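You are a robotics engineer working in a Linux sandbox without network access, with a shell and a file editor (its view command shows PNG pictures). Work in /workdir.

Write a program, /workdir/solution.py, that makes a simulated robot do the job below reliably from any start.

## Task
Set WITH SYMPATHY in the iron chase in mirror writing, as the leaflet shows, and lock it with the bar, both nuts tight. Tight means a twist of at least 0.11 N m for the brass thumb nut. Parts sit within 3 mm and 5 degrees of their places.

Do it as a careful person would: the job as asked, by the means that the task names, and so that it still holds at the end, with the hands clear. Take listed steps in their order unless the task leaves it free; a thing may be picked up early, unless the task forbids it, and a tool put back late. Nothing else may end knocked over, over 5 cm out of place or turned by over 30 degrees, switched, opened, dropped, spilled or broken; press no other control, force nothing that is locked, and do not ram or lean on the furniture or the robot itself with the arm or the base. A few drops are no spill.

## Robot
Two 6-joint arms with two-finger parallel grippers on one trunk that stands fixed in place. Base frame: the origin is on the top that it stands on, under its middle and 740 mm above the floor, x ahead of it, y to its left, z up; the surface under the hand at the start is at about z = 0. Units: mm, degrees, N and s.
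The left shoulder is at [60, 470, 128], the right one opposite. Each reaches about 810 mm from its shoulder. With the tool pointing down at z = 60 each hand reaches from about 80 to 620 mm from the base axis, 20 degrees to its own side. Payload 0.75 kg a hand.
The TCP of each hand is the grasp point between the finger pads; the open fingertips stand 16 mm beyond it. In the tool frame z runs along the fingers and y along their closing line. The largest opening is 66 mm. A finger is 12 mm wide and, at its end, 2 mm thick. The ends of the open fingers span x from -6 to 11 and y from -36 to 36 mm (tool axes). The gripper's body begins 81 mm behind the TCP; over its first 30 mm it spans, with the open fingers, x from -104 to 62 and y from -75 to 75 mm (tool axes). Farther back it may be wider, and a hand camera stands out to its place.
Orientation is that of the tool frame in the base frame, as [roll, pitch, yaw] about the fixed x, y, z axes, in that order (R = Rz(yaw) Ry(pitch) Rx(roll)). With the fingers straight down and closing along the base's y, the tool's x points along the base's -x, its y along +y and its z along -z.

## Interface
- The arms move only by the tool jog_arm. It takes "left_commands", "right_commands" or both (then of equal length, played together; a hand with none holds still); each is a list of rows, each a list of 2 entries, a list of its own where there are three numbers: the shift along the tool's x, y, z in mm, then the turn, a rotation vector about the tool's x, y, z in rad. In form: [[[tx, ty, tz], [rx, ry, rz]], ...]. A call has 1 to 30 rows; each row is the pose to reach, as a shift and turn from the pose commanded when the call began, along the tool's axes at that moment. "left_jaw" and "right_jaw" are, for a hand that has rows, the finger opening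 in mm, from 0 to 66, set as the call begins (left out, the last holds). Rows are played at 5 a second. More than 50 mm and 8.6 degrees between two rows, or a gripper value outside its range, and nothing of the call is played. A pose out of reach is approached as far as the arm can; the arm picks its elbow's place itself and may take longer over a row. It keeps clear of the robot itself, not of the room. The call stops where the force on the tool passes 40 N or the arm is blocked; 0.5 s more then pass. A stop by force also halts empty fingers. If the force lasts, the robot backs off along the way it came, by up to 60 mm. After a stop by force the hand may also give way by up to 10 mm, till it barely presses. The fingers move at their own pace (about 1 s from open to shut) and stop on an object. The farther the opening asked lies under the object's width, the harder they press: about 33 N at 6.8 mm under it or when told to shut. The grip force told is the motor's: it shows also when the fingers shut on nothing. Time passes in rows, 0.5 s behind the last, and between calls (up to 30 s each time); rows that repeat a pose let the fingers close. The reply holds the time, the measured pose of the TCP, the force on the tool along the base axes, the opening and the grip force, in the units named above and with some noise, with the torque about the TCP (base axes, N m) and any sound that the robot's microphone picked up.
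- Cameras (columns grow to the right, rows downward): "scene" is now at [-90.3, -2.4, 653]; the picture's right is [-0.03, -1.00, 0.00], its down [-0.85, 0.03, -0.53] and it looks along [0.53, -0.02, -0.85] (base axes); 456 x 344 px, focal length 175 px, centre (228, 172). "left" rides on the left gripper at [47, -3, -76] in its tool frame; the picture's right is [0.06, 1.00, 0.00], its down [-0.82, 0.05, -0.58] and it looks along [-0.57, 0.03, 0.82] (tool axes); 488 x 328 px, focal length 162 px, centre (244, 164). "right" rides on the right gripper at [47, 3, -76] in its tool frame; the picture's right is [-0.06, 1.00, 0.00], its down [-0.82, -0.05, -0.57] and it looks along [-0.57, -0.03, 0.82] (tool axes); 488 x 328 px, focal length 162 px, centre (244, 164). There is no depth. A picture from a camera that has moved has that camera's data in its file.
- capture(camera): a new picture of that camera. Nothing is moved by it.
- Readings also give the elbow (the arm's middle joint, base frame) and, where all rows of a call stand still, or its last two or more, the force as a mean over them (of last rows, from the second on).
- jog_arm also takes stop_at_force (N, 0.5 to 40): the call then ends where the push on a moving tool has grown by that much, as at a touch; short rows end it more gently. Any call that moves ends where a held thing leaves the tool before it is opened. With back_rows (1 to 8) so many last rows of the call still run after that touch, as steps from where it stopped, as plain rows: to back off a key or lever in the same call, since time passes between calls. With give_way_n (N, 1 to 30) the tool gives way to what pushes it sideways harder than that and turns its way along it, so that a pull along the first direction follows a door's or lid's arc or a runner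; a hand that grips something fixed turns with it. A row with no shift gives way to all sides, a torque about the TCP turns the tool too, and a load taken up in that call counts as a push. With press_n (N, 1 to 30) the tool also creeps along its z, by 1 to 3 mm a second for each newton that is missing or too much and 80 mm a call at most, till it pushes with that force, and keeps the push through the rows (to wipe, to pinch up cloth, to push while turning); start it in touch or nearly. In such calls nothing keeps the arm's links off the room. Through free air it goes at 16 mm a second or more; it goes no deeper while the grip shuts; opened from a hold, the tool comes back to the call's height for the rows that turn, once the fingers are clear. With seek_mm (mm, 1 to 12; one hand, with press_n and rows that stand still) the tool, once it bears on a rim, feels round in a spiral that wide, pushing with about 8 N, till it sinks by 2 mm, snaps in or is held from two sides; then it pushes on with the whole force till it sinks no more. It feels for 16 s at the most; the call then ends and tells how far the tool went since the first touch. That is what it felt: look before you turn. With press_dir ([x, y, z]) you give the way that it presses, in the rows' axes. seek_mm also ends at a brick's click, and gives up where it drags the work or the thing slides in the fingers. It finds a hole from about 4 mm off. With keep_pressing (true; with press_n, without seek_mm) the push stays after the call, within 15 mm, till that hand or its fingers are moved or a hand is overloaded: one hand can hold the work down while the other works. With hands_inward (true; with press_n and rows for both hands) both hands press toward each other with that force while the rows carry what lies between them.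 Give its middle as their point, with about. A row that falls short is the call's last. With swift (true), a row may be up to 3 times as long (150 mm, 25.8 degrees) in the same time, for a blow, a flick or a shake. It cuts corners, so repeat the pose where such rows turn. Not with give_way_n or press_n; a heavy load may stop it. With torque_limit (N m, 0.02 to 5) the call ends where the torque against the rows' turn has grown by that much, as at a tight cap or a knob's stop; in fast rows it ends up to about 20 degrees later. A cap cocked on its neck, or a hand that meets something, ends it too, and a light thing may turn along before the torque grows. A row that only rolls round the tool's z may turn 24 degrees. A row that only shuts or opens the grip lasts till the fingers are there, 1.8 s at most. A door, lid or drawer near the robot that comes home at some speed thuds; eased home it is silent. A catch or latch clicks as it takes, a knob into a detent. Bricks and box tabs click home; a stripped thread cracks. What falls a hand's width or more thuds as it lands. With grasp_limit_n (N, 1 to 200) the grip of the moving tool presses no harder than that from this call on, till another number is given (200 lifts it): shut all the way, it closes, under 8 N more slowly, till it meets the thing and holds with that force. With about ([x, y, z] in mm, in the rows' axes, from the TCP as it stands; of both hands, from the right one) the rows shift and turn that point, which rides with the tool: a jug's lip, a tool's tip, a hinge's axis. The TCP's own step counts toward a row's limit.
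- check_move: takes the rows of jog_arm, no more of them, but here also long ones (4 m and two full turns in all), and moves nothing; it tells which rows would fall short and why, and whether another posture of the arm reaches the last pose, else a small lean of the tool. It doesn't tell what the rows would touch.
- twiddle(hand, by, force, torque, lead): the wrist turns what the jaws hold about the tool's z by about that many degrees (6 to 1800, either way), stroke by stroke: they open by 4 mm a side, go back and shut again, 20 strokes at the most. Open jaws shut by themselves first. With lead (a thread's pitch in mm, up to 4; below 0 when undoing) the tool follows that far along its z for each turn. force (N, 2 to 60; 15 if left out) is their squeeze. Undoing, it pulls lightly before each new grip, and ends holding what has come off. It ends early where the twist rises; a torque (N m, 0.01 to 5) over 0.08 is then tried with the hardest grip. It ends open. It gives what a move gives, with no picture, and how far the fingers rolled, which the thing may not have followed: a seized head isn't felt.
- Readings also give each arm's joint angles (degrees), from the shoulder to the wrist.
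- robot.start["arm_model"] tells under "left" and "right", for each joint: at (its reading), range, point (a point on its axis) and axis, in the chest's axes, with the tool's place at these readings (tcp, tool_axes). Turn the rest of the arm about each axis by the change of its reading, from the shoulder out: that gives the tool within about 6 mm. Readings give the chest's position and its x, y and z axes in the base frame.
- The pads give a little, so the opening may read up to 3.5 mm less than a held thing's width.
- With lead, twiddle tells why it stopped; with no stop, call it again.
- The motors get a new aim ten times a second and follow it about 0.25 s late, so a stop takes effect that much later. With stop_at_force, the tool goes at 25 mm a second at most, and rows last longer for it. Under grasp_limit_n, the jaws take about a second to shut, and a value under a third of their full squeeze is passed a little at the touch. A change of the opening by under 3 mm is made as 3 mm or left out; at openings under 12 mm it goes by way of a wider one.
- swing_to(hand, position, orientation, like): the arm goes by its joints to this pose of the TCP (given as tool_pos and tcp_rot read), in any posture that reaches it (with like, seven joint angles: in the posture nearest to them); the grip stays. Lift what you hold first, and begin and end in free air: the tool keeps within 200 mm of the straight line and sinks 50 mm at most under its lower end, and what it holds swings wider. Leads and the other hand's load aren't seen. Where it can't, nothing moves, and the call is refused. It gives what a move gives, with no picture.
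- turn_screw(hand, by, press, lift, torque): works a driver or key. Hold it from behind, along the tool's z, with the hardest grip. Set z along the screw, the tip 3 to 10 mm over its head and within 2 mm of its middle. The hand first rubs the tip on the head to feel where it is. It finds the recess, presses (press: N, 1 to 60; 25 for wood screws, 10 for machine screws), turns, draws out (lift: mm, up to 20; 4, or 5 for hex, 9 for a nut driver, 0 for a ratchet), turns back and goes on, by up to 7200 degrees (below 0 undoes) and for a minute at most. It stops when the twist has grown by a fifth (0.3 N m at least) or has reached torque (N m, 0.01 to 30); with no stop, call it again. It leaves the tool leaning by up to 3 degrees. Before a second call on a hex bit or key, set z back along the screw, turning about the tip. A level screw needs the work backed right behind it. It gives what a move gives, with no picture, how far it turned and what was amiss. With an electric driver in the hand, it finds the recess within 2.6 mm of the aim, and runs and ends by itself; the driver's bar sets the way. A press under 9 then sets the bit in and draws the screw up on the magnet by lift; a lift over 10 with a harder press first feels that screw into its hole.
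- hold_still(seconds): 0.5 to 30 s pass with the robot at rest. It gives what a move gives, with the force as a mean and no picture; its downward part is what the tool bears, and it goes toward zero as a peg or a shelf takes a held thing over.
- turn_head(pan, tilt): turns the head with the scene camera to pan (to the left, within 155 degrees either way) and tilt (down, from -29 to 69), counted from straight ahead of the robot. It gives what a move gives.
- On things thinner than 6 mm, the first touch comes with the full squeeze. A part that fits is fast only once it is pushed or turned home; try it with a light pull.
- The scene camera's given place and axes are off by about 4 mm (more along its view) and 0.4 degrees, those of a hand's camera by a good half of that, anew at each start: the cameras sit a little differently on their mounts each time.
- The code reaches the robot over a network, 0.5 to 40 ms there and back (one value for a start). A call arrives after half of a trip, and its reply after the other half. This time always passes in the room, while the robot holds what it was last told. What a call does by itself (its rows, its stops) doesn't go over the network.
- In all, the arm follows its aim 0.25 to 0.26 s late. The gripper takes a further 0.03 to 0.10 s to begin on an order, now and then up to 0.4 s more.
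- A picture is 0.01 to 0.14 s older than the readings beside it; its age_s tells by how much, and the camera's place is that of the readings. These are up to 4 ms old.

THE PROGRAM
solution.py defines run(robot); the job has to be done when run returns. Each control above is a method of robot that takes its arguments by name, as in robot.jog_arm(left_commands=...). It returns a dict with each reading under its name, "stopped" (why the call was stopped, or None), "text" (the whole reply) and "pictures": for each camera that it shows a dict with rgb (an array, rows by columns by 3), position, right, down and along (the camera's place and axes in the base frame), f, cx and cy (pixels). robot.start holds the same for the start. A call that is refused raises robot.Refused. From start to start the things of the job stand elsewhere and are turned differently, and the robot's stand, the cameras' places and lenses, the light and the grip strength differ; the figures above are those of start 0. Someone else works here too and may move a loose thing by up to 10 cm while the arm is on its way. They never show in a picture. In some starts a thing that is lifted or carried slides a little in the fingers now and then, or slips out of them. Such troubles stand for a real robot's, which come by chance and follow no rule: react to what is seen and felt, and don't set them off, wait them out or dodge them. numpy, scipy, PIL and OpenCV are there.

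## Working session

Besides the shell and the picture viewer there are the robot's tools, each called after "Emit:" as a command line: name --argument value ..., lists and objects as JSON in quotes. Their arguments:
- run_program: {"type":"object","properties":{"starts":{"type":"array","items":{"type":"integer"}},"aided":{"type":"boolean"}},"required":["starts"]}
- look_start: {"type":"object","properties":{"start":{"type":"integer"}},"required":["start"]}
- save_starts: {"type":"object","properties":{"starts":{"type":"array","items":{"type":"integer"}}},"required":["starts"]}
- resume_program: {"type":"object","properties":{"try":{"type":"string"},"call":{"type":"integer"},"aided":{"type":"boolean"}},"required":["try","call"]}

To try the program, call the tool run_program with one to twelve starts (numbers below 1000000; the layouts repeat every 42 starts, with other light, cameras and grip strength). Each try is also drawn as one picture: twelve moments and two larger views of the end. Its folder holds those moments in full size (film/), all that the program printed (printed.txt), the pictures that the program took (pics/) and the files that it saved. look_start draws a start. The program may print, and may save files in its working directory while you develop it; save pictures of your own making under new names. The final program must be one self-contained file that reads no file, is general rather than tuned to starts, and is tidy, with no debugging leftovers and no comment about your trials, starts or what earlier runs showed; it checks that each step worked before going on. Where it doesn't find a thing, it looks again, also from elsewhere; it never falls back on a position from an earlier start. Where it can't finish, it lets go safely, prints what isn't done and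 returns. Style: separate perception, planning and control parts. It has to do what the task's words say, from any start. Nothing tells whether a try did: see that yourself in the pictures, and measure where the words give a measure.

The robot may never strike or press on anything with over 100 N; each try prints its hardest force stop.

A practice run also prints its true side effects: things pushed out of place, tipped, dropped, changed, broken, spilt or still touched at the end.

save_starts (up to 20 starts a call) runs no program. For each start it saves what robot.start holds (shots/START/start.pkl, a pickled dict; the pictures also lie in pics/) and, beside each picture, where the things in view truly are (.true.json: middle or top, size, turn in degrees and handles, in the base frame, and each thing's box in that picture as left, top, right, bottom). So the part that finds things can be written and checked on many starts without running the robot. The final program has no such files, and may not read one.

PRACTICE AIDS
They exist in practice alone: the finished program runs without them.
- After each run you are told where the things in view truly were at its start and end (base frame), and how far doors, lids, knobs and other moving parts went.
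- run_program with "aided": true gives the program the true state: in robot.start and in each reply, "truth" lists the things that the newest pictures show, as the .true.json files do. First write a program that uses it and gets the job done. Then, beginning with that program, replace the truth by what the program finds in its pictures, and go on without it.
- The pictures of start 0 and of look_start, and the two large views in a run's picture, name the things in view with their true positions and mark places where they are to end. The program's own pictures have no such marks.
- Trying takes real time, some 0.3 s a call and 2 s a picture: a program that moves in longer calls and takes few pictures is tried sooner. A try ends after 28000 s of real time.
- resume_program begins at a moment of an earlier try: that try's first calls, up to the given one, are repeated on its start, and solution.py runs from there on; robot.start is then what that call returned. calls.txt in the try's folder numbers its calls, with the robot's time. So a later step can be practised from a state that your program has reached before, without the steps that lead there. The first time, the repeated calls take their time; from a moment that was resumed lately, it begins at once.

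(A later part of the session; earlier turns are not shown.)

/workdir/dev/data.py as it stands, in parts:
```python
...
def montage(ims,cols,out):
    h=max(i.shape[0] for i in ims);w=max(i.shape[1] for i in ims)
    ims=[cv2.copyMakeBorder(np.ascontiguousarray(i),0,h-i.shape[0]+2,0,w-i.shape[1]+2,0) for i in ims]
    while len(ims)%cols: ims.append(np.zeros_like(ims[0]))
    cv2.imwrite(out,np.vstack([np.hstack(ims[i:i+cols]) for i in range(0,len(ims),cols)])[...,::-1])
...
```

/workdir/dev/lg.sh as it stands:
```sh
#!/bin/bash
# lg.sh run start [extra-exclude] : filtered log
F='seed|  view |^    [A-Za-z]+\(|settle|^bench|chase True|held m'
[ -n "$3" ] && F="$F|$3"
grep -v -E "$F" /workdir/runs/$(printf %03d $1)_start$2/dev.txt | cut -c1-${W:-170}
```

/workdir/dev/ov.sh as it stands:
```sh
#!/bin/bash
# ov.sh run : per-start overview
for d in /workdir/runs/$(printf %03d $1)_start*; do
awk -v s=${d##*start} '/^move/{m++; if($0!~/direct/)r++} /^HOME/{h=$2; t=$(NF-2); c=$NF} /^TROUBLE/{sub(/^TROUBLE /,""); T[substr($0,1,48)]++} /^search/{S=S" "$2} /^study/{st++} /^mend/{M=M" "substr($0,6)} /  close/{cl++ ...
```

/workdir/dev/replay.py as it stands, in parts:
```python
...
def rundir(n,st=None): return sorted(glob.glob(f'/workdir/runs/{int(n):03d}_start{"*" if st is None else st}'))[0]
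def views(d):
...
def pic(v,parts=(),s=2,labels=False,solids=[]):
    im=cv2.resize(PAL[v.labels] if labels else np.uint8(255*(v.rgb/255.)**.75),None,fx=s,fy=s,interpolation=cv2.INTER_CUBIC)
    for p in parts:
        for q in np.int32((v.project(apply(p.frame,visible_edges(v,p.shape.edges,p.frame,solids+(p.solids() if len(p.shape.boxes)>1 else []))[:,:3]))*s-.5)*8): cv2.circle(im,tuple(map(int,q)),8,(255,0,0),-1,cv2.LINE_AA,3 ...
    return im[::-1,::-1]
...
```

Emit:
run_program --starts '[113,114,115,116,117,118,119,120,121,122,123,124]' --aided true

```text
start 113: the program ran to its end; ended at 989 s after 762 calls; force stops 0; side effects: none; picture: runs/030_start113/film.png
truly, at the start (base frame, mm): iron chase middle [298.0, -65.0, 26.0], turned -90.0 degrees; butterfly block middle [147.0, -176.0, 12.0], turned -43.0 degrees; letter w block middle [168.0, 219.0, 12.0], turned -123.0 degrees; letter i block middle [441.0, -255.0, 23.0], turned 44.0 degrees; letter t block middle [395.0, 115.0, 23.0], turned 57.0 degrees; letter h block middle [170.0, -329.0, 12.0], turned -152.0 degrees; butterfly block middle [281.0, 326.0, 23.0], turned -96.0 degrees; letter s block middle [426.0, 174.0, 23.0], turned 123.0 degrees; letter y block middle [316.0, -378.0, 23.0], turned -80.0 degrees; letter m block middle [347.0, 171.0, 23.0], turned -172.0 degrees; letter p block middle [182.0, -52.0, 12.0], turned 152.0 degrees; letter a block middle [232.0, 247.0, 23.0], turned -107.0 degrees; letter t block middle [315.0, -287.0, 23.0], turned -89.0 degrees; letter h block middle [214.0, 165.0, 23.0], turned -174.0 degrees; letter y block middle [155.0, -238.0, 12.0], turned -150.0 degrees; spacing strip middle [465.0, 258.0, 18.0], turned -10.0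 degrees
truly, at the end (base frame, mm): iron chase middle [297.0, -65.0, 26.0], turned -90.0 degrees; butterfly block middle [335.0, -129.0, 29.0], turned -90.0 degrees; letter w block middle [335.0, -92.0, 29.0], turned -90.0 degrees; letter i block middle [335.0, -72.0, 29.0], turned 90.0 degrees; letter t block middle [291.0, -33.0, 29.0], turned -90.0 degrees; letter h block middle [335.0, -36.0, 29.0], turned -90.0 degrees; butterfly block middle [334.0, -3.0, 29.0], turned -90.0 degrees; letter s block middle [291.0, -142.0, 29.0], turned -90.0 degrees; letter y block middle [291.0, -123.0, 29.0], turned -90.0 degrees; letter m block middle [291.0, -99.0, 29.0], turned -90.0 degrees; letter p block middle [291.0, -75.0, 29.0], turned -90.0 degrees; letter a block middle [291.0, -54.0, 29.0], turned -90.0 degrees; letter t block middle [335.0, -56.0, 29.0], turned -90.0 degrees; letter h block middle [290.0, -12.0, 29.0], turned -90.0 degrees; letter y block middle [290.0, 9.0, 29.0], turned -90.0 degrees; spacing strip middle [269.0, -65.0, 24.0], turned 90.0 degrees
Set and locked.

start 114: the program ran to its end; ended at 1581 s after 1227 calls; force stops 0; side effects: none; picture: runs/030_start114/film.png
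truly, at the start (base frame, mm): iron chase middle [298.0, -15.0, 26.0], turned -90.0 degrees; butterfly block middle [255.0, -255.0, 23.0], turned -167.0 degrees; letter w block middle [329.0, 407.0, 12.0], turned -90.0 degrees; letter i block middle [409.0, -51.0, 23.0], turned -58.0 degrees; letter t block middle [296.0, 160.0, 23.0], turned -86.0 degrees; letter h block middle [165.0, -360.0, 12.0], turned 82.0 degrees; butterfly block middle [294.0, 310.0, 23.0], turned 22.0 degrees; letter s block middle [227.0, 162.0, 23.0], turned -104.0 degrees; letter y block middle [289.0, -343.0, 23.0], turned -68.0 degrees; letter m block middle [360.0, 148.0, 23.0], turned -53.0 degrees; letter p block middle [228.0, -205.0, 23.0], turned -77.0 degrees; letter a block middle [218.0, 354.0, 23.0], turned 171.0 degrees; letter t block middle [340.0, -406.0, 23.0], turned 90.0 degrees; letter h block middle [211.0, 206.0, 23.0], turned 155.0 degrees; letter y block middle [182.0, -138.0, 16.0], turned -74.0 degrees; spacing strip middle [442.0, 239.0, 18.0], turned 169.0 degrees
truly, at the end (base frame, mm): iron chase middle [298.0, -16.0, 26.0], turned -90.0 degrees; butterfly block middle [335.0, -79.0, 29.0], turned -90.0 degrees; letter w block middle [335.0, -43.0, 29.0], turned -90.0 degrees; letter i block middle [335.0, -22.0, 29.0], turned -90.0 degrees; letter t block middle [291.0, 17.0, 29.0], turned -90.0 degrees; letter h block middle [291.0, 37.0, 29.0], turned -90.0 degrees; butterfly block middle [335.0, 47.0, 29.0], turned -90.0 degrees; letter s block middle [291.0, -93.0, 29.0], turned -90.0 degrees; letter y block middle [291.0, -73.0, 29.0], turned -90.0 degrees; letter m block middle [291.0, -49.0, 29.0], turned -90.0 degrees; letter p block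 middle [291.0, -26.0, 29.0], turned -90.0 degrees; letter a block middle [291.0, -4.0, 29.0], turned -90.0 degrees; letter t block middle [335.0, -7.0, 29.0], turned -90.0 degrees; letter h block middle [335.0, 14.0, 29.0], turned -90.0 degrees; letter y block middle [291.0, 60.0, 29.0], turned -90.0 degrees; spacing strip middle [269.0, -17.0, 24.0], turned -90.0 degrees
Set and locked.

start 115: the program ran to its end; ended at 989 s after 908 calls; force stops 0; side effects: none; picture: runs/030_start115/film.png
truly, at the start (base frame, mm): iron chase middle [298.0, -15.0, 26.0], turned -90.0 degrees; butterfly block middle [209.0, -163.0, 23.0], turned -104.0 degrees; letter w block middle [245.0, 274.0, 23.0], turned -91.0 degrees; letter i block middle [287.0, -156.0, 23.0], turned -170.0 degrees; letter t block middle [206.0, 82.0, 23.0], turned 171.0 degrees; letter h block middle [159.0, -328.0, 12.0], turned 155.0 degrees; butterfly block middle [156.0, 305.0, 12.0], turned -125.0 degrees; letter s block middle [293.0, 141.0, 23.0], turned -89.0 degrees; letter y block middle [428.0, -356.0, 23.0], turned -147.0 degrees; letter m block middle [203.0, 158.0, 23.0], turned -175.0 degrees; letter p block middle [155.0, -382.0, 12.0], turned 156.0 degrees; letter a block middle [233.0, 362.0, 23.0], turned 44.0 degrees; letter t block middle [503.0, -286.0, 10.0], turned -154.0 degrees; letter h block middle [245.0, 207.0, 23.0], turned -82.0 degrees; letter y block middle [266.0, -329.0, 23.0], turned 45.0 degrees; spacing strip middle [417.0, 294.0, 18.0], turned 49.0 degrees
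truly, at the end (base frame, mm): iron chase middle [298.0, -15.0, 26.0], turned -90.0 degrees; butterfly block middle [335.0, -79.0, 29.0], turned -90.0 degrees; letter w block middle [335.0, -43.0, 29.0], turned -90.0 degrees; letter i block middle [335.0, -22.0, 29.0], turned 90.0 degrees; letter t block middle [335.0, -7.0, 29.0], turned -90.0 degrees; letter h block middle [291.0, 38.0, 29.0], turned -90.0 degrees; butterfly block middle [335.0, 47.0, 29.0], turned -90.0 degrees; letter s block middle [291.0, -93.0, 29.0], turned -90.0 degrees; letter y block middle [291.0, 60.0, 29.0], turned -90.0 degrees; letter m block middle [291.0, -49.0, 29.0], turned -90.0 degrees; letter p block middle [291.0, -26.0, 29.0], turned -90.0 degrees; letter a block middle [291.0, -4.0, 29.0], turned -90.0 degrees; letter t block middle [291.0, 17.0, 29.0], turned -90.0 degrees; letter h block middle [335.0, 14.0, 29.0], turned -90.0 degrees; letter y block middle [291.0, -73.0, 29.0], turned -90.0 degrees; spacing strip middle [269.0, -16.0, 24.0], turned 90.0 degrees
Set and locked.

start 116: the program ran to its end; ended at 1146 s after 946 calls; force stops 0; side effects: none; picture: runs/030_start116/film.png
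truly, at the start (base frame, mm): iron chase middle [297.0, 35.0, 26.0], turned -90.0 degrees; butterfly block middle [181.0, -29.0, 18.0], turned -51.0 degrees; letter w block middle [214.0, 340.0, 23.0], turned -157.0 degrees; letter i block middle [277.0, -112.0, 23.0], turned -153.0 degrees; letter t block middle [316.0, 275.0, 23.0], turned 72.0 degrees; letter h block middle [155.0, -366.0, 12.0], turned -92.0 degrees; butterfly block middle [228.0, 450.0, 17.0], turned 0.0 degrees; letter s block middle [318.0, 169.0, 23.0], turned -119.0 degrees; letter y block middle [478.0, -232.0, 23.0], turned 111.0 degrees; letter m block middle [422.0, 269.0, 23.0], turned -82.0 degrees; letter p block middle [253.0, -351.0, 23.0], turned 126.0 degrees; letter a block middle [163.0, 349.0, 12.0], turned 71.0 degrees; letter t block middle [355.0, -360.0, 23.0], turned 123.0 degrees; letter h block middle [296.0, 216.0, 23.0], turned -47.0 degrees; letter y block middle [181.0, -149.0, 12.0], turned 120.0 degrees; spacing strip middle [394.0, 399.0, 18.0], turned -28.0 degrees
truly, at the end (base frame, mm): iron chase middle [297.0, 35.0, 26.0], turned -91.0 degrees; butterfly block middle [335.0, 98.0, 29.0], turned -91.0 degrees; letter w block middle [334.0, 8.0, 29.0], turned -91.0 degrees; letter i block middle [334.0, 28.0, 29.0], turned 89.0 degrees; letter t block middle [334.0, 44.0, 29.0], turned -91.0 degrees; letter h block middle [291.0, 88.0, 29.0], turned -91.0 degrees; butterfly block middle [334.0, -29.0, 29.0], turned -91.0 degrees; letter s block middle [289.0, -42.0, 29.0], turned -91.0 degrees; letter y block middle [291.0, 110.0, 29.0], turned -91.0 degrees; letter m block middle [290.0, 2.0, 29.0], turned -91.0 degrees; letter p block middle [290.0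, 25.0, 29.0], turned -91.0 degrees; letter a block middle [290.0, 47.0, 29.0], turned -91.0 degrees; letter t block middle [290.0, 68.0, 29.0], turned -91.0 degrees; letter h block middle [334.0, 64.0, 29.0], turned -91.0 degrees; letter y block middle [290.0, -22.0, 29.0], turned -91.0 degrees; spacing strip middle [312.0, 34.0, 24.0], turned 89.0 degrees
Set and locked.

start 117: the program ran to its end; ended at 987 s after 745 calls; force stops 0; side effects: none; picture: runs/030_start117/film.png
truly, at the start (base frame, mm): iron chase middle [297.0, 35.0, 26.0], turned -90.0 degrees; butterfly block middle [155.0, -166.0, 12.0], turned 7.0 degrees; letter w block middle [294.0, 331.0, 23.0], turned -170.0 degrees; letter i block middle [457.0, -6.0, 23.0], turned 57.0 degrees; letter t block middle [365.0, 238.0, 23.0], turned 11.0 degrees; letter h block middle [147.0, -96.0, 12.0], turned -150.0 degrees; butterfly block middle [298.0, 447.0, 19.0], turned 55.0 degrees; letter s block middle [389.0, 174.0, 23.0], turned 80.0 degrees; letter y block middle [450.0, -301.0, 23.0], turned -40.0 degrees; letter m block middle [315.0, 257.0, 23.0], turned -93.0 degrees; letter p block middle [155.0, -213.0, 12.0], turned 96.0 degrees; letter a block middle [175.0, 376.0, 12.0], turned 45.0 degrees; letter t block middle [353.0, -195.0, 23.0], turned -95.0 degrees; letter h block middle [249.0, 162.0, 23.0], turned 81.0 degrees; letter y block middle [150.0, -268.0, 12.0], turned 62.0 degrees; spacing strip middle [438.0, 333.0, 18.0], turned -30.0 degrees
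truly, at the end (base frame, mm): iron chase middle [297.0, 35.0, 26.0], turned -90.0 degrees; butterfly block middle [335.0, 98.0, 29.0], turned -90.0 degrees; letter w block middle [334.0, 8.0, 29.0], turned -90.0 degrees; letter i block middle [335.0, 28.0, 29.0], turned 90.0 degrees; letter t block middle [335.0, 44.0, 29.0], turned -90.0 degrees; letter h block middle [291.0, 88.0, 29.0], turned -90.0 degrees; butterfly block middle [334.0, -29.0, 29.0], turned -90.0 degrees; letter s block middle [290.0, -42.0, 29.0], turned -90.0 degrees; letter y block middle [290.0, -23.0, 29.0], turned -90.0 degrees; letter m block middle [290.0, 1.0, 29.0], turned -90.0 degrees; letter p block middle [290.0, 25.0, 29.0], turned -90.0 degrees; letter a block middle [291.0, 47.0, 29.0], turned -90.0 degrees; letter t block middle [291.0, 68.0, 29.0], turned -90.0 degrees; letter h block middle [335.0, 64.0, 29.0], turned -90.0 degrees; letter y block middle [291.0, 110.0, 29.0], turned -90.0 degrees; spacing strip middle [313.0, 34.0, 24.0], turned 90.0 degrees
Set and locked.

start 118: the program ran to its end; ended at 969 s after 771 calls; force stops 0; side effects: none; picture: runs/030_start118/film.png
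truly, at the start (base frame, mm): iron chase middle [298.0, -15.0, 26.0], turned -90.0 degrees; butterfly block middle [174.0, -373.0, 12.0], turned -170.0 degrees; letter w block middle [345.0, 363.0, 23.0], turned 145.0 degrees; letter i block middle [363.0, -165.0, 23.0], turned 56.0 degrees; letter t block middle [423.0, 222.0, 23.0], turned -108.0 degrees; letter h block middle [180.0, -53.0, 12.0], turned 41.0 degrees; butterfly block middle [310.0, 303.0, 23.0], turned -12.0 degrees; letter s block middle [226.0, 117.0, 23.0], turned 173.0 degrees; letter y block middle [389.0, -271.0, 23.0], turned 51.0 degrees; letter m block middle [329.0, 234.0, 23.0], turned -137.0 degrees; letter p block middle [175.0, -249.0, 12.0], turned 173.0 degrees; letter a block middle [180.0, 335.0, 12.0], turned 125.0 degrees; letter t block middle [342.0, -271.0, 23.0], turned 29.0 degrees; letter h block middle [174.0, 229.0, 11.0], turned -160.0 degrees; letter y block middle [169.0, -312.0, 12.0], turned -156.0 degrees; spacing strip middle [460.0, 287.0, 18.0], turned 171.0 degrees
truly, at the end (base frame, mm): iron chase middle [298.0, -15.0, 26.0], turned -90.0 degrees; butterfly block middle [335.0, -79.0, 29.0], turned -90.0 degrees; letter w block middle [335.0, -42.0, 29.0], turned -90.0 degrees; letter i block middle [335.0, -22.0, 29.0], turned -90.0 degrees; letter t block middle [335.0, -6.0, 29.0], turned -90.0 degrees; letter h block middle [335.0, 14.0, 29.0], turned -90.0 degrees; butterfly block middle [335.0, 48.0, 29.0], turned -90.0 degrees; letter s block middle [291.0, -92.0, 29.0], turned -90.0 degrees; letter y block middle [291.0, -73.0, 29.0], turned -90.0 degrees; letter m block middle [291.0, -49.0, 29.0], turned -90.0 degrees; letter p block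 middle [291.0, -25.0, 29.0], turned -90.0 degrees; letter a block middle [291.0, -4.0, 29.0], turned -90.0 degrees; letter t block middle [291.0, 17.0, 29.0], turned -90.0 degrees; letter h block middle [291.0, 38.0, 29.0], turned -90.0 degrees; letter y block middle [291.0, 60.0, 29.0], turned -90.0 degrees; spacing strip middle [269.0, -16.0, 24.0], turned -90.0 degrees
Set and locked.

start 119: the program ran to its end; ended at 1153 s after 1007 calls; force stops 0; side effects: none; picture: runs/030_start119/film.png
truly, at the start (base frame, mm): iron chase middle [297.0, 135.0, 26.0], turned -90.0 degrees; butterfly block middle [248.0, -134.0, 23.0], turned 125.0 degrees; letter w block middle [342.0, 500.0, 23.0], turned 109.0 degrees; letter i block middle [465.0, 138.0, 23.0], turned 33.0 degrees; letter t block middle [335.0, 270.0, 23.0], turned -9.0 degrees; letter h block middle [173.0, -202.0, 12.0], turned 145.0 degrees; butterfly block middle [177.0, 507.0, 12.0], turned -90.0 degrees; letter s block middle [215.0, 301.0, 23.0], turned 107.0 degrees; letter y block middle [373.0, -119.0, 23.0], turned -125.0 degrees; letter m block middle [422.0, 328.0, 23.0], turned -51.0 degrees; letter p block middle [167.0, -250.0, 12.0], turned 10.0 degrees; letter a block middle [313.0, 561.0, 12.0], turned -101.0 degrees; letter t block middle [368.0, -168.0, 23.0], turned 28.0 degrees; letter h block middle [245.0, 357.0, 23.0], turned -82.0 degrees; letter y block middle [259.0, -216.0, 23.0], turned -10.0 degrees; spacing strip middle [446.0, 400.0, 18.0], turned 8.0 degrees
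truly, at the end (base frame, mm): iron chase middle [298.0, 134.0, 26.0], turned -90.0 degrees; butterfly block middle [335.0, 70.0, 29.0], turned -90.0 degrees; letter w block middle [335.0, 107.0, 29.0], turned -90.0 degrees; letter i block middle [335.0, 127.0, 29.0], turned -90.0 degrees; letter t block middle [335.0, 143.0, 29.0], turned -90.0 degrees; letter h block middle [291.0, 187.0, 29.0], turned -90.0 degrees; butterfly block middle [335.0, 197.0, 29.0], turned -90.0 degrees; letter s block middle [291.0, 57.0, 29.0], turned -90.0 degrees; letter y block middle [291.0, 210.0, 29.0], turned -90.0 degrees; letter m block middle [291.0, 101.0, 29.0], turned -90.0 degrees; letter p block middle [291.0, 124.0, 29.0], turned -90.0 degrees; letter a block middle [291.0, 146.0, 29.0], turned -90.0 degrees; letter t block middle [291.0, 167.0, 29.0], turned -90.0 degrees; letter h block middle [335.0, 163.0, 29.0], turned -90.0 degrees; letter y block middle [291.0, 77.0, 29.0], turned -90.0 degrees; spacing strip middle [313.0, 133.0, 24.0], turned 90.0 degrees
Set and locked.

start 120: the program ran to its end; ended at 1391 s after 1334 calls; force stops 0; side effects: none; picture: runs/030_start120/film.png
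truly, at the start (base frame, mm): iron chase middle [298.0, -15.0, 26.0], turned -90.0 degrees; butterfly block middle [213.0, -171.0, 23.0], turned -121.0 degrees; letter w block middle [185.0, 272.0, 17.0], turned -87.0 degrees; letter i block middle [470.0, -15.0, 23.0], turned 51.0 degrees; letter t block middle [258.0, 123.0, 23.0], turned -123.0 degrees; letter h block middle [171.0, 8.0, 11.0], turned -32.0 degrees; butterfly block middle [292.0, 411.0, 12.0], turned 155.0 degrees; letter s block middle [182.0, 198.0, 9.0], turned 32.0 degrees; letter y block middle [343.0, -324.0, 23.0], turned -94.0 degrees; letter m block middle [213.0, 130.0, 23.0], turned 89.0 degrees; letter p block middle [164.0, -375.0, 12.0], turned 96.0 degrees; letter a block middle [174.0, 358.0, 15.0], turned 111.0 degrees; letter t block middle [315.0, -383.0, 23.0], turned -154.0 degrees; letter h block middle [190.0, 79.0, 19.0], turned -44.0 degrees; letter y block middle [175.0, -226.0, 12.0], turned -93.0 degrees; spacing strip middle [458.0, 341.0, 18.0], turned 112.0 degrees
truly, at the end (base frame, mm): iron chase middle [297.0, -16.0, 26.0], turned -90.0 degrees; butterfly block middle [335.0, -80.0, 29.0], turned -90.0 degrees; letter w block middle [335.0, -43.0, 29.0], turned -90.0 degrees; letter i block middle [335.0, -22.0, 29.0], turned 90.0 degrees; letter t block middle [291.0, 17.0, 29.0], turned -90.0 degrees; letter h block middle [291.0, 37.0, 29.0], turned -90.0 degrees; butterfly block middle [335.0, 48.0, 29.0], turned -90.0 degrees; letter s block middle [290.0, -93.0, 29.0], turned -90.0 degrees; letter y block middle [290.0, -73.0, 29.0], turned -90.0 degrees; letter m block middle [291.0, -49.0, 29.0], turned -90.0 degrees; letter p block middle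 [291.0, -26.0, 29.0], turned -90.0 degrees; letter a block middle [291.0, -4.0, 29.0], turned -90.0 degrees; letter t block middle [335.0, -7.0, 29.0], turned -90.0 degrees; letter h block middle [335.0, 14.0, 29.0], turned -90.0 degrees; letter y block middle [291.0, 60.0, 29.0], turned -90.0 degrees; spacing strip middle [269.0, -16.0, 24.0], turned -90.0 degrees
Set and locked.

start 121: the program ran to its end; ended at 1039 s after 797 calls; force stops 0; side effects: none; picture: runs/030_start121/film.png
truly, at the start (base frame, mm): iron chase middle [284.0, -77.0, 26.0], turned -78.0 degrees; butterfly block middle [157.0, -291.0, 12.0], turned -114.0 degrees; letter w block middle [170.0, 229.0, 12.0], turned 142.0 degrees; letter i block middle [430.0, -213.0, 23.0], turned 140.0 degrees; letter t block middle [419.0, 105.0, 23.0], turned 156.0 degrees; letter h block middle [217.0, -248.0, 23.0], turned 49.0 degrees; butterfly block middle [251.0, 322.0, 23.0], turned 6.0 degrees; letter s block middle [300.0, 129.0, 23.0], turned -113.0 degrees; letter y block middle [414.0, -288.0, 23.0], turned 23.0 degrees; letter m block middle [272.0, 201.0, 23.0], turned 82.0 degrees; letter p block middle [166.0, -65.0, 12.0], turned 46.0 degrees; letter a block middle [176.0, 317.0, 12.0], turned -152.0 degrees; letter t block middle [460.0, -349.0, 23.0], turned -50.0 degrees; letter h block middle [369.0, 77.0, 23.0], turned 140.0 degrees; letter y block middle [178.0, -358.0, 12.0], turned -155.0 degrees; spacing strip middle [458.0, 195.0, 18.0], turned -3.0 degrees
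truly, at the end (base frame, mm): iron chase middle [284.0, -77.0, 26.0], turned -78.0 degrees; butterfly block middle [333.0, -132.0, 29.0], turned -78.0 degrees; letter w block middle [326.0, -96.0, 29.0], turned -78.0 degrees; letter t block middle [270.0, -47.0, 29.0], turned -78.0 degrees; letter h block middle [314.0, -41.0, 29.0], turned -78.0 degrees; butterfly block middle [307.0, -7.0, 29.0], turned -78.0 degrees; letter s block middle [293.0, -154.0, 29.0], turned -78.0 degrees; letter y block middle [262.0, -4.0, 29.0], turned -78.0 degrees; letter m block middle [284.0, -111.0, 29.0], turned -78.0 degrees; letter p block middle [279.0, -88.0, 29.0], turned -78.0 degrees; letter a block middle [275.0, -67.0, 29.0], turned -78.0 degrees; letter t block middle [318.0, -61.0, 29.0], turned -78.0 degrees; letter h block middle [266.0, -27.0, 29.0], turned -78.0 degrees; letter y block middle [289.0, -135.0, 29.0], turned -78.0 degrees; spacing strip middle [255.0, -82.0, 24.0], turned -78.0 degrees; spacing strip middle [299.0, -74.0, 24.0], turned 102.0 degrees
Set and locked.

start 122: the program ran to its end; ended at 1399 s after 1124 calls; force stops 0; side effects: none; picture: runs/030_start122/film.png
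truly, at the start (base frame, mm): iron chase middle [297.0, 135.0, 26.0], turned -90.0 degrees; butterfly block middle [171.0, 121.0, 12.0], turned 137.0 degrees; letter w block middle [209.0, 421.0, 23.0], turned 114.0 degrees; letter i block middle [466.0, -64.0, 23.0], turned -78.0 degrees; letter t block middle [432.0, 297.0, 23.0], turned -13.0 degrees; letter h block middle [204.0, 63.0, 23.0], turned -91.0 degrees; butterfly block middle [271.0, 470.0, 23.0], turned -169.0 degrees; letter s block middle [254.0, 332.0, 23.0], turned 90.0 degrees; letter y block middle [321.0, -228.0, 23.0], turned -125.0 degrees; letter m block middle [373.0, 301.0, 23.0], turned -129.0 degrees; letter p block middle [179.0, -48.0, 10.0], turned -1.0 degrees; letter a block middle [226.0, 564.0, 12.0], turned 124.0 degrees; letter t block middle [366.0, -92.0, 23.0], turned -141.0 degrees; letter h block middle [241.0, 374.0, 23.0], turned -76.0 degrees; letter y block middle [250.0, -261.0, 23.0], turned 34.0 degrees; spacing strip middle [417.0, 487.0, 18.0], turned -38.0 degrees
truly, at the end (base frame, mm): iron chase middle [297.0, 135.0, 26.0], turned -90.0 degrees; butterfly block middle [335.0, 197.0, 29.0], turned -90.0 degrees; letter w block middle [335.0, 107.0, 29.0], turned -90.0 degrees; letter i block middle [335.0, 128.0, 29.0], turned 90.0 degrees; letter t block middle [335.0, 143.0, 29.0], turned -90.0 degrees; letter h block middle [291.0, 188.0, 29.0], turned -90.0 degrees; butterfly block middle [334.0, 70.0, 29.0], turned -90.0 degrees; letter s block middle [290.0, 58.0, 29.0], turned -91.0 degrees; letter y block middle [291.0, 209.0, 29.0], turned -90.0 degrees; letter m block middle [290.0, 101.0, 29.0], turned -91.0 degrees; letter p block middle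 [291.0, 125.0, 29.0], turned -90.0 degrees; letter a block middle [291.0, 146.0, 29.0], turned -90.0 degrees; letter t block middle [291.0, 167.0, 29.0], turned -90.0 degrees; letter h block middle [335.0, 164.0, 29.0], turned -90.0 degrees; letter y block middle [290.0, 77.0, 29.0], turned -91.0 degrees; spacing strip middle [313.0, 134.0, 24.0], turned 90.0 degrees
Set and locked.

start 123: the program ran to its end; ended at 1231 s after 1063 calls; force stops 0; side effects: none; picture: runs/030_start123/film.png
truly, at the start (base frame, mm): iron chase middle [298.0, 135.0, 26.0], turned -90.0 degrees; butterfly block middle [225.0, -98.0, 23.0], turned 34.0 degrees; letter w block middle [183.0, 397.0, 16.0], turned 3.0 degrees; letter i block middle [420.0, 3.0, 23.0], turned 167.0 degrees; letter t block middle [261.0, 303.0, 23.0], turned 29.0 degrees; letter h block middle [167.0, -259.0, 12.0], turned 126.0 degrees; butterfly block middle [254.0, 554.0, 18.0], turned -137.0 degrees; letter s block middle [406.0, 372.0, 23.0], turned 40.0 degrees; letter y block middle [441.0, -226.0, 23.0], turned 39.0 degrees; letter m block middle [312.0, 338.0, 23.0], turned 25.0 degrees; letter p block middle [275.0, -190.0, 23.0], turned 140.0 degrees; letter a block middle [182.0, 523.0, 17.0], turned -102.0 degrees; letter t block middle [422.0, -149.0, 23.0], turned -82.0 degrees; letter h block middle [263.0, 368.0, 23.0], turned -3.0 degrees; letter y block middle [202.0, 35.0, 23.0], turned 178.0 degrees; spacing strip middle [446.0, 478.0, 18.0], turned 48.0 degrees
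truly, at the end (base frame, mm): iron chase middle [299.0, 134.0, 26.0], turned -90.0 degrees; butterfly block middle [336.0, 196.0, 29.0], turned -90.0 degrees; letter w block middle [336.0, 107.0, 29.0], turned -90.0 degrees; letter i block middle [336.0, 127.0, 29.0], turned 90.0 degrees; letter t block middle [336.0, 143.0, 29.0], turned -90.0 degrees; letter h block middle [292.0, 187.0, 29.0], turned -90.0 degrees; butterfly block middle [336.0, 70.0, 29.0], turned -90.0 degrees; letter s block middle [292.0, 57.0, 29.0], turned -90.0 degrees; letter y block middle [292.0, 208.0, 29.0], turned -90.0 degrees; letter m block middle [292.0, 100.0, 29.0], turned -90.0 degrees; letter p block middle [292.0, 124.0, 29.0], turned -90.0 degrees; letter a block middle [292.0, 145.0, 29.0], turned -90.0 degrees; letter t block middle [292.0, 166.0, 29.0], turned -90.0 degrees; letter h block middle [336.0, 163.0, 29.0], turned -90.0 degrees; letter y block middle [292.0, 76.0, 29.0], turned -90.0 degrees; spacing strip middle [314.0, 133.0, 24.0], turned 90.0 degrees
Set and locked.

start 124: the program ran to its end; ended at 1783 s after 1839 calls; force stops 0; side effects: none; picture: runs/030_start124/film.png
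truly, at the start (base frame, mm): iron chase middle [297.0, 135.0, 26.0], turned -90.0 degrees; butterfly block middle [233.0, -63.0, 23.0], turned 68.0 degrees; letter w block middle [185.0, 428.0, 18.0], turned -133.0 degrees; letter i block middle [467.0, 181.0, 23.0], turned -125.0 degrees; letter t block middle [427.0, 249.0, 23.0], turned 175.0 degrees; letter h block middle [186.0, 84.0, 18.0], turned 111.0 degrees; butterfly block middle [315.0, 524.0, 23.0], turned -152.0 degrees; letter s block middle [172.0, 310.0, 15.0], turned 102.0 degrees; letter y block middle [416.0, -254.0, 23.0], turned -177.0 degrees; letter m block middle [329.0, 344.0, 23.0], turned 33.0 degrees; letter p block middle [210.0, -7.0, 23.0], turned -121.0 degrees; letter a block middle [239.0, 560.0, 12.0], turned -126.0 degrees; letter t block middle [292.0, -114.0, 23.0], turned 0.0 degrees; letter h block middle [253.0, 302.0, 23.0], turned -146.0 degrees; letter y block middle [166.0, -148.0, 12.0], turned 95.0 degrees; spacing strip middle [415.0, 461.0, 18.0], turned -81.0 degrees
truly, at the end (base frame, mm): iron chase middle [298.0, 134.0, 26.0], turned -90.0 degrees; butterfly block middle [335.0, 197.0, 29.0], turned -90.0 degrees; letter w block middle [336.0, 107.0, 29.0], turned -90.0 degrees; letter t block middle [336.0, 143.0, 29.0], turned -90.0 degrees; letter h block middle [291.0, 187.0, 29.0], turned -90.0 degrees; butterfly block middle [336.0, 70.0, 29.0], turned -90.0 degrees; letter s block middle [292.0, 57.0, 29.0], turned -90.0 degrees; letter y block middle [292.0, 76.0, 29.0], turned -90.0 degrees; letter m block middle [292.0, 100.0, 29.0], turned -90.0 degrees; letter p block middle [292.0, 124.0, 29.0], turned -90.0 degrees; letter a block middle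 [292.0, 145.0, 29.0], turned -90.0 degrees; letter t block middle [291.0, 166.0, 29.0], turned -90.0 degrees; letter h block middle [336.0, 163.0, 29.0], turned -90.0 degrees; letter y block middle [291.0, 208.0, 29.0], turned -90.0 degrees; spacing strip middle [314.0, 133.0, 24.0], turned 90.0 degrees; spacing strip middle [270.0, 133.0, 24.0], turned -90.0 degrees
Stopped: the nut could not be set
Not in place: nut
```

```bash
cd /workdir; dev/ov.sh 30; ls runs/030_start121 runs/030_start121/film
```

```text
113 L29 home=18 t=973 cpu=34 moves=23 relays=3 studies=0 close=2 pecks=8 mend [] [] search[ bar nut] | 2x the right arm was stopped: stopped in row 4 (rig
114 L30 home=18 t=1572 cpu=51 moves=32 relays=3 studies=2 close=5 pecks=13 mend [] [] [12] [] [] [] [] [] search[ butterfly H T] | 1x the bar does not go down | 1x the H was not where it had been seen | 1x the right arm was stopped: stopped in row 5 (rig | 2x the strip met something on its way | 1x the left arm was stopped: stopped in row 5 (left | 1x the left arm was stopped: stopped in row 8 (left
115 L31 home=18 t=975 cpu=33 moves=24 relays=4 studies=2 close=2 pecks=3 mend [] search[ Y] | 1x the Y was not where it had been seen
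116 L32 home=18 t=1135 cpu=37 moves=27 relays=5 studies=1 close=4 pecks=4 mend [] [] [] search[ A] | 1x the left arm was stopped: stopped in row 6 (left | 1x the butterfly met something on its way
117 L33 home=18 t=976 cpu=32 moves=23 relays=3 studies=1 close=2 pecks=3 mend [] search[ T] | 1x the T was not where it had been seen
118 L34 home=18 t=956 cpu=35 moves=23 relays=3 studies=3 close=3 pecks=3 mend [] search[ H] | 1x the H was not where it had been seen | 1x no way was found to grip a part | 1x the strip does not lie flat in the chase
119 L35 home=18 t=1143 cpu=42 moves=27 relays=6 studies=3 close=2 pecks=3 mend [15] [] search[]
120 L36 home=18 t=1378 cpu=62 moves=35 relays=14 studies=9 close=2 pecks=3 mend [] [] [] search[ Y] | 1x the grip on the Y failed | 1x the Y was not where it had been seen
121 L37 home=18 t=1022 cpu=32 moves=25 relays=1 studies=0 close=2 pecks=4 mend [] [] search[ butterfly M] | 1x the grip on the M failed | 1x the M was not where it had been seen | 1x the left arm was stopped: stopped in row 5 (left | 2x the fingers did not get round a part
122 L38 home=18 t=1389 cpu=60 moves=32 relays=9 studies=8 close=2 pecks=4 mend [] [15] [] [] [] search[ I Y nut nut] | 1x the right arm cannot reach that far | 1x the I was not where it had been seen | 1x the left arm was stopped: stopped in row 3 (left | 1x the left arm was stopped: stopped in row 4 (left | 1x the right arm was stopped: stopped in row 5 (rig | 1x the fingers did not get round a part | 1x no way was found to grip a part | 2x the strip does not lie flat in the chase
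123 L39 home=18 t=1220 cpu=43 moves=28 relays=7 studies=0 close=2 pecks=14 mend [] [] search[] | 1x the right arm cannot reach that far
124 L40 home=17 t=908 cpu=34 moves=26 relays=7 studies=5 close=2 pecks=2 mend [15] [] [] [] [] [] search[ W nut] | 1x the left arm was stopped: stopped in row 17 (lef | 1x the left arm was stopped: stopped in row 7 (left
runs/030_start121:
calls.txt
dev.txt
film
film.png
log.pkl
pics
printed.txt
solution.py

runs/030_start121/film:
00_0s.png
01_38s.png
02_86s.png
03_123s.png
04_175s.png
05_242s.png
06_377s.png
07_518s.png
08_642s.png
09_750s.png
10_927s.png
11_1039s.png
```

View /workdir/runs/030_start121/film.png

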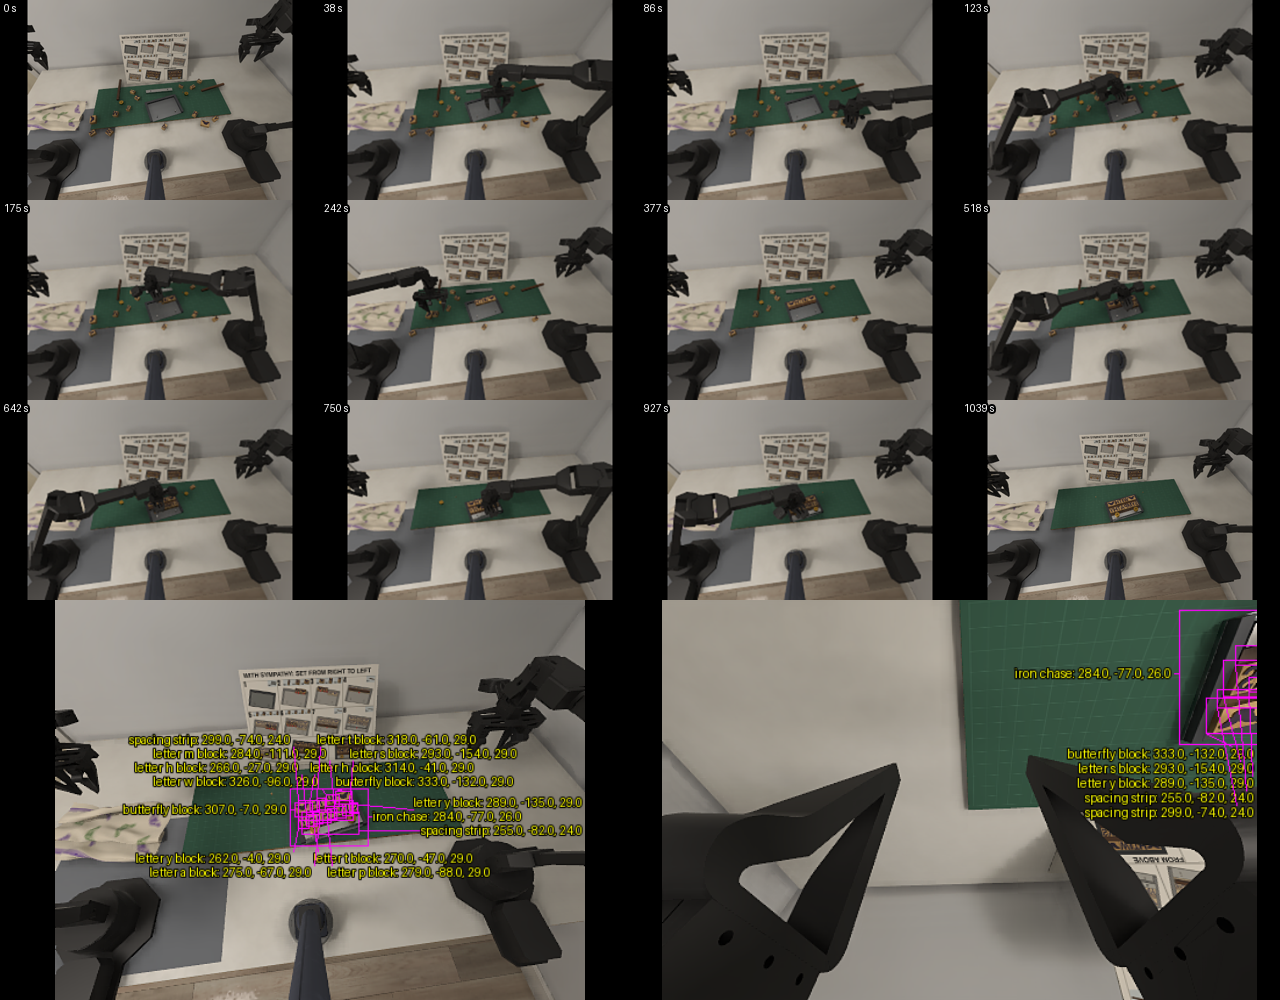

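```bash
cd /workdir; grep -H '^trouble.*stopped' runs/030_*/dev.txt | sed 's/runs.030_start//; s/dev.txt:trouble//' | cut -c1-200; W=140 dev/lg.sh 30 124 'turn|back|shut|home' | awk '/^HOME 17/{f=1} f' | head -50; awk '/^HOME 17/{f=1} f' runs/030_start124/dev.txt | grep -E 'seed nut|stances' | head -20
```

```text
113/ the right arm was stopped: stopped in row 4 (right hand): the held thing left the tool; the commanded pose is now the measured one
113/ the right arm was stopped: stopped in row 4 (right hand): the held thing left the tool; the commanded pose is now the measured one
114/ the right arm was stopped: stopped in row 5 (right hand): the held thing left the tool; the commanded pose is now the measured one
114/ the left arm was stopped: stopped in row 5 (left hand): the held thing left the tool; the commanded pose is now the measured one
114/ the left arm was stopped: stopped in row 8 (left hand): the force on the tool changed by as much as was asked; the commanded pose now lies on the row's line, as far along as the tool got
116/ the left arm was stopped: stopped in row 6 (left hand): the held thing left the tool; the commanded pose is now the measured one
121/ the left arm was stopped: stopped in row 5 (left hand): the held thing left the tool; the commanded pose is now the measured one
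122/ the right arm was stopped: stopped in row 5 (right hand): the held thing left the tool; the commanded pose is now the measured one
122/ the left arm was stopped: stopped in row 4 (left hand): the held thing left the tool; the commanded pose is now the measured one
122/ the left arm was stopped: stopped in row 3 (left hand): the held thing left the tool; the commanded pose is now the measured one
124/ the left arm was stopped: stopped in row 17 (left hand): the held thing left the tool; the commanded pose is now the measured one
124/ the left arm was stopped: stopped in row 7 (left hand): the held thing left the tool; the commanded pose is now the measured one
HOME 17 nut [ 0.  0.  0. -0.  0.  0.] t 908.9 cpu 34
move 18 nut(112.8,-202.8,21.5) y-3 t0 m0.84 g159 v7F right cost 3.6 open 40 tilt 10 roll 0 [ -46.  -150.    21.5]
    pick 0.3165043715272013 nut(113.0,-203.0,21.5) y-3 t0 m0.85 g21 v0?
    at t 924.2 [ 0.3 -1.3 -4.8 -0.2  0.2  0.3] F [-3.1, -3.4, 0.0] o 40.0 0.2
    down t 937.7 [ 0.6 -0.9 -0.3  0.2 -0.1 -0. ] F [0.5, 1.0, 1.8] o 24.8 32.8
    rest nut(-44.4,-151.2,21.5) y119 t0 m0.88 g22 v1F [ 1.56 -1.17  0.   -0.    0.   -0.84]
move 18 nut(-44.4,-151.2,21.5) y119 t0 m0.88 g22 v1F left cost 1.2 open 40 tilt 0 roll 0 direct
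    pick 0.42450807234317034 nut(-44.5,-151.1,21.5) y118 t0 m0.87 g25 v0?
    at t 953.8 [ 2.6  0.4 -0.1 -0.1  0.2  0.4] F [-0.8, 2.7, -0.2] o 40.3 0.0
trouble the left arm was stopped: stopped in row 7 (left hand): the held thing left the tool; the commanded pose is now the measured one
search nut [-84.92  54.49  89.02]
TROUBLE the left arm was stopped: stopped in row 7 (left hand): the held thing left the tool; the commanded pose is now the measured one
mend []
mend []
mend []
study I(-65.0,465.8,11.6) y82 t24 m0.39 g-1 v5?
   -> I(-66.1,467.4,11.5) y80 t179 m0.23 g-55 v8F? I(-71.1,471.1,7.3) y-95 t134 m0.31 g-21 v8?
study I(-68.1,469.9,11.5) y-99 t180 m0.37 g-3 v4F?
   -> I(-68.2,474.6,9.8) y84 t171 m0.35 g-12 v7? I(-72.0,473.8,5.4) y73 t155 m0.26 g-38 v7?
mend []
```

```bash
cd /workdir; grep -B6 -A7 -E '^trouble.*left the tool' runs/030_start1{13,14,16,21,22,24}/dev.txt | grep -E 'move|trouble|search|  shut|held m' | sed 's/runs.030_start//; s/dev.txt.//' | cut -c1-125; python3 - <<'E'
import sys; sys.path.insert(0,'/workdir/dev')
from replay import *
V=[v for v in views(rundir(30,124)) if 950<=v.clock<=1000]
print([(v.clock,v.kind) for v in V])
montage([pic(v,s=1) for v in V[:6]],3,'/workdir/tmp/o.png')
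E
```

```text
113/move 16 bar(72.0,0.3,18.5) y0 t0 m0.87 g196 v7F right cost 0.8 open 36 tilt 0 roll 0 direct
113/    shut t 566.9 [-0.3  0.7 -0.6  0.2 -0.1 -0.2] F [4.0, 4.5, 0.7] o 21.4 30.6
113/trouble the right arm was stopped: stopped in row 4 (right hand): the held thing left the tool; the commanded pose is now
113/search bar [72.31 -2.91 91.11]
113/move 18 nut(116.7,59.2,21.5) y6 t0 m0.84 g75 v4F right cost 3.1 open 40 tilt 20 roll 0 [ 92.  -50.   21.5]
113/    shut t 795.7 [-0.4  0.2  0.7 -0.   0.1 -0.1] F [-1.0, -0.5, 0.6] o 25.0 30.8
113/trouble the right arm was stopped: stopped in row 4 (right hand): the held thing left the tool; the commanded pose is now
113/search nut [102.6   48.78  91.43]
114/    shut t 88.5 [-0.  -0.1 -1.  -0.1  0.2  0.2] F [-0.4, -0.2, 2.1] o 28.9 33.2
114/trouble the right arm was stopped: stopped in row 5 (right hand): the held thing left the tool; the commanded pose is now
114/search butterfly [ -21.02 -101.69   96.86]
114/    shut t 551.3 [ 0.3 -0.6  0.5 -0.   0.1 -0.1] F [-0.8, 1.5, -0.1] o 28.9 32.7
114/trouble the left arm was stopped: stopped in row 5 (left hand): the held thing left the tool; the commanded pose is now t
114/search T [-47.85  41.62  92.97]
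116/    shut t 476.5 [-0.2 -0.8  1.3 -0.1  0.4 -0.2] F [1.1, 1.0, -0.1] o 28.6 33.0
116/trouble the left arm was stopped: stopped in row 6 (left hand): the held thing left the tool; the commanded pose is now t
116/search A [-151.23  181.74  100.78]
121/move 5 butterfly(-88.8,387.1,22.5) y6 t0 m0.90 g309 v7F left cost 0.9 open 44 tilt 10 roll 0 direct
121/    shut t 219.5 [ 0.5 -1.4 -0.5 -0.6 -0.2 -0.1] F [0.9, -1.0, 1.2] o 28.7 33.2
121/trouble the left arm was stopped: stopped in row 5 (left hand): the held thing left the tool; the commanded pose is now t
121/search butterfly [-35.88 194.59 117.17]
122/move 14 Y(-19.2,-362.8,22.5) y-125 t0 m0.77 g226 v8F right cost 2.7 open 35 tilt 0 roll 0 [ -23.  -175.    22.5]
122/    shut t 716.7 [-0.3 -0.   1.5  0.4  0.1  0.5] F [0.7, 0.5, 0.0] o 19.9 28.2
122/trouble the right arm was stopped: stopped in row 5 (right hand): the held thing left the tool; the commanded pose is now
122/search Y [ -18.27 -182.52   94.98]
122/move 17 nut(98.8,76.0,21.5) y-4 t0 m0.76 g89 v7F left cost 0.6 open 40 tilt 0 roll 0 direct
122/    shut t 1024.4 [-0.  -0.1 -0.2 -0.   0.2  0.2] F [0.5, -0.5, 0.9] o 24.5 27.9
122/trouble the left arm was stopped: stopped in row 4 (left hand): the held thing left the tool; the commanded pose is now t
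122/search nut [99.02 74.65 93.52]
122/move 18 nut(103.5,67.9,23.8) y-126 t90 m0.68 g42 v3F left cost 1.2 open 40 tilt 10 roll 0 [92.  25.  23.8]
122/    shut t 1191.4 [-1.   0.7  1.   0.2  0.3 -0. ] F [-1.2, 1.3, -1.4] o 24.2 28.1
122/trouble the left arm was stopped: stopped in row 3 (left hand): the held thing left the tool; the commanded pose is now t
122/search nut [95.06 80.33 90.8 ]
124/move 1 W(-46.9,296.7,25.9) y0 t90 m0.76 g39 v1F left cost 5.3 open 43 tilt 40 roll 0 [-23.   325.    24.91]
124/    shut t 150.6 [-0.5 -1.7  0.8  0.1 -0.3  0.1] F [-0.9, -0.3, -0.2] o 27.9 32.9
124/trouble the left arm was stopped: stopped in row 17 (left hand): the held thing left the tool; the commanded pose is now 
124/search W [-22.97 316.41  95.28]
124/    shut t 962.7 [ 1.  -0.4 -0.1 -0.2  0.4  0.2] F [1.0, -2.1, 0.4] o 24.8 33.0
124/trouble the left arm was stopped: stopped in row 7 (left hand): the held thing left the tool; the commanded pose is now t
124/search nut [-84.92  54.49  89.02]
[(973.5, 'pick'), (974.9, 'pick'), (977.3, 'pick'), (979.3, 'pick'), (981.1, 'pick'), (983.3, 'pick'), (987.5, 'pick'), (988.9, 'pick'), (991.6, 'pick'), (993.8, 'pick'), (995.6, 'pick'), (997.0, 'pick')]
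```

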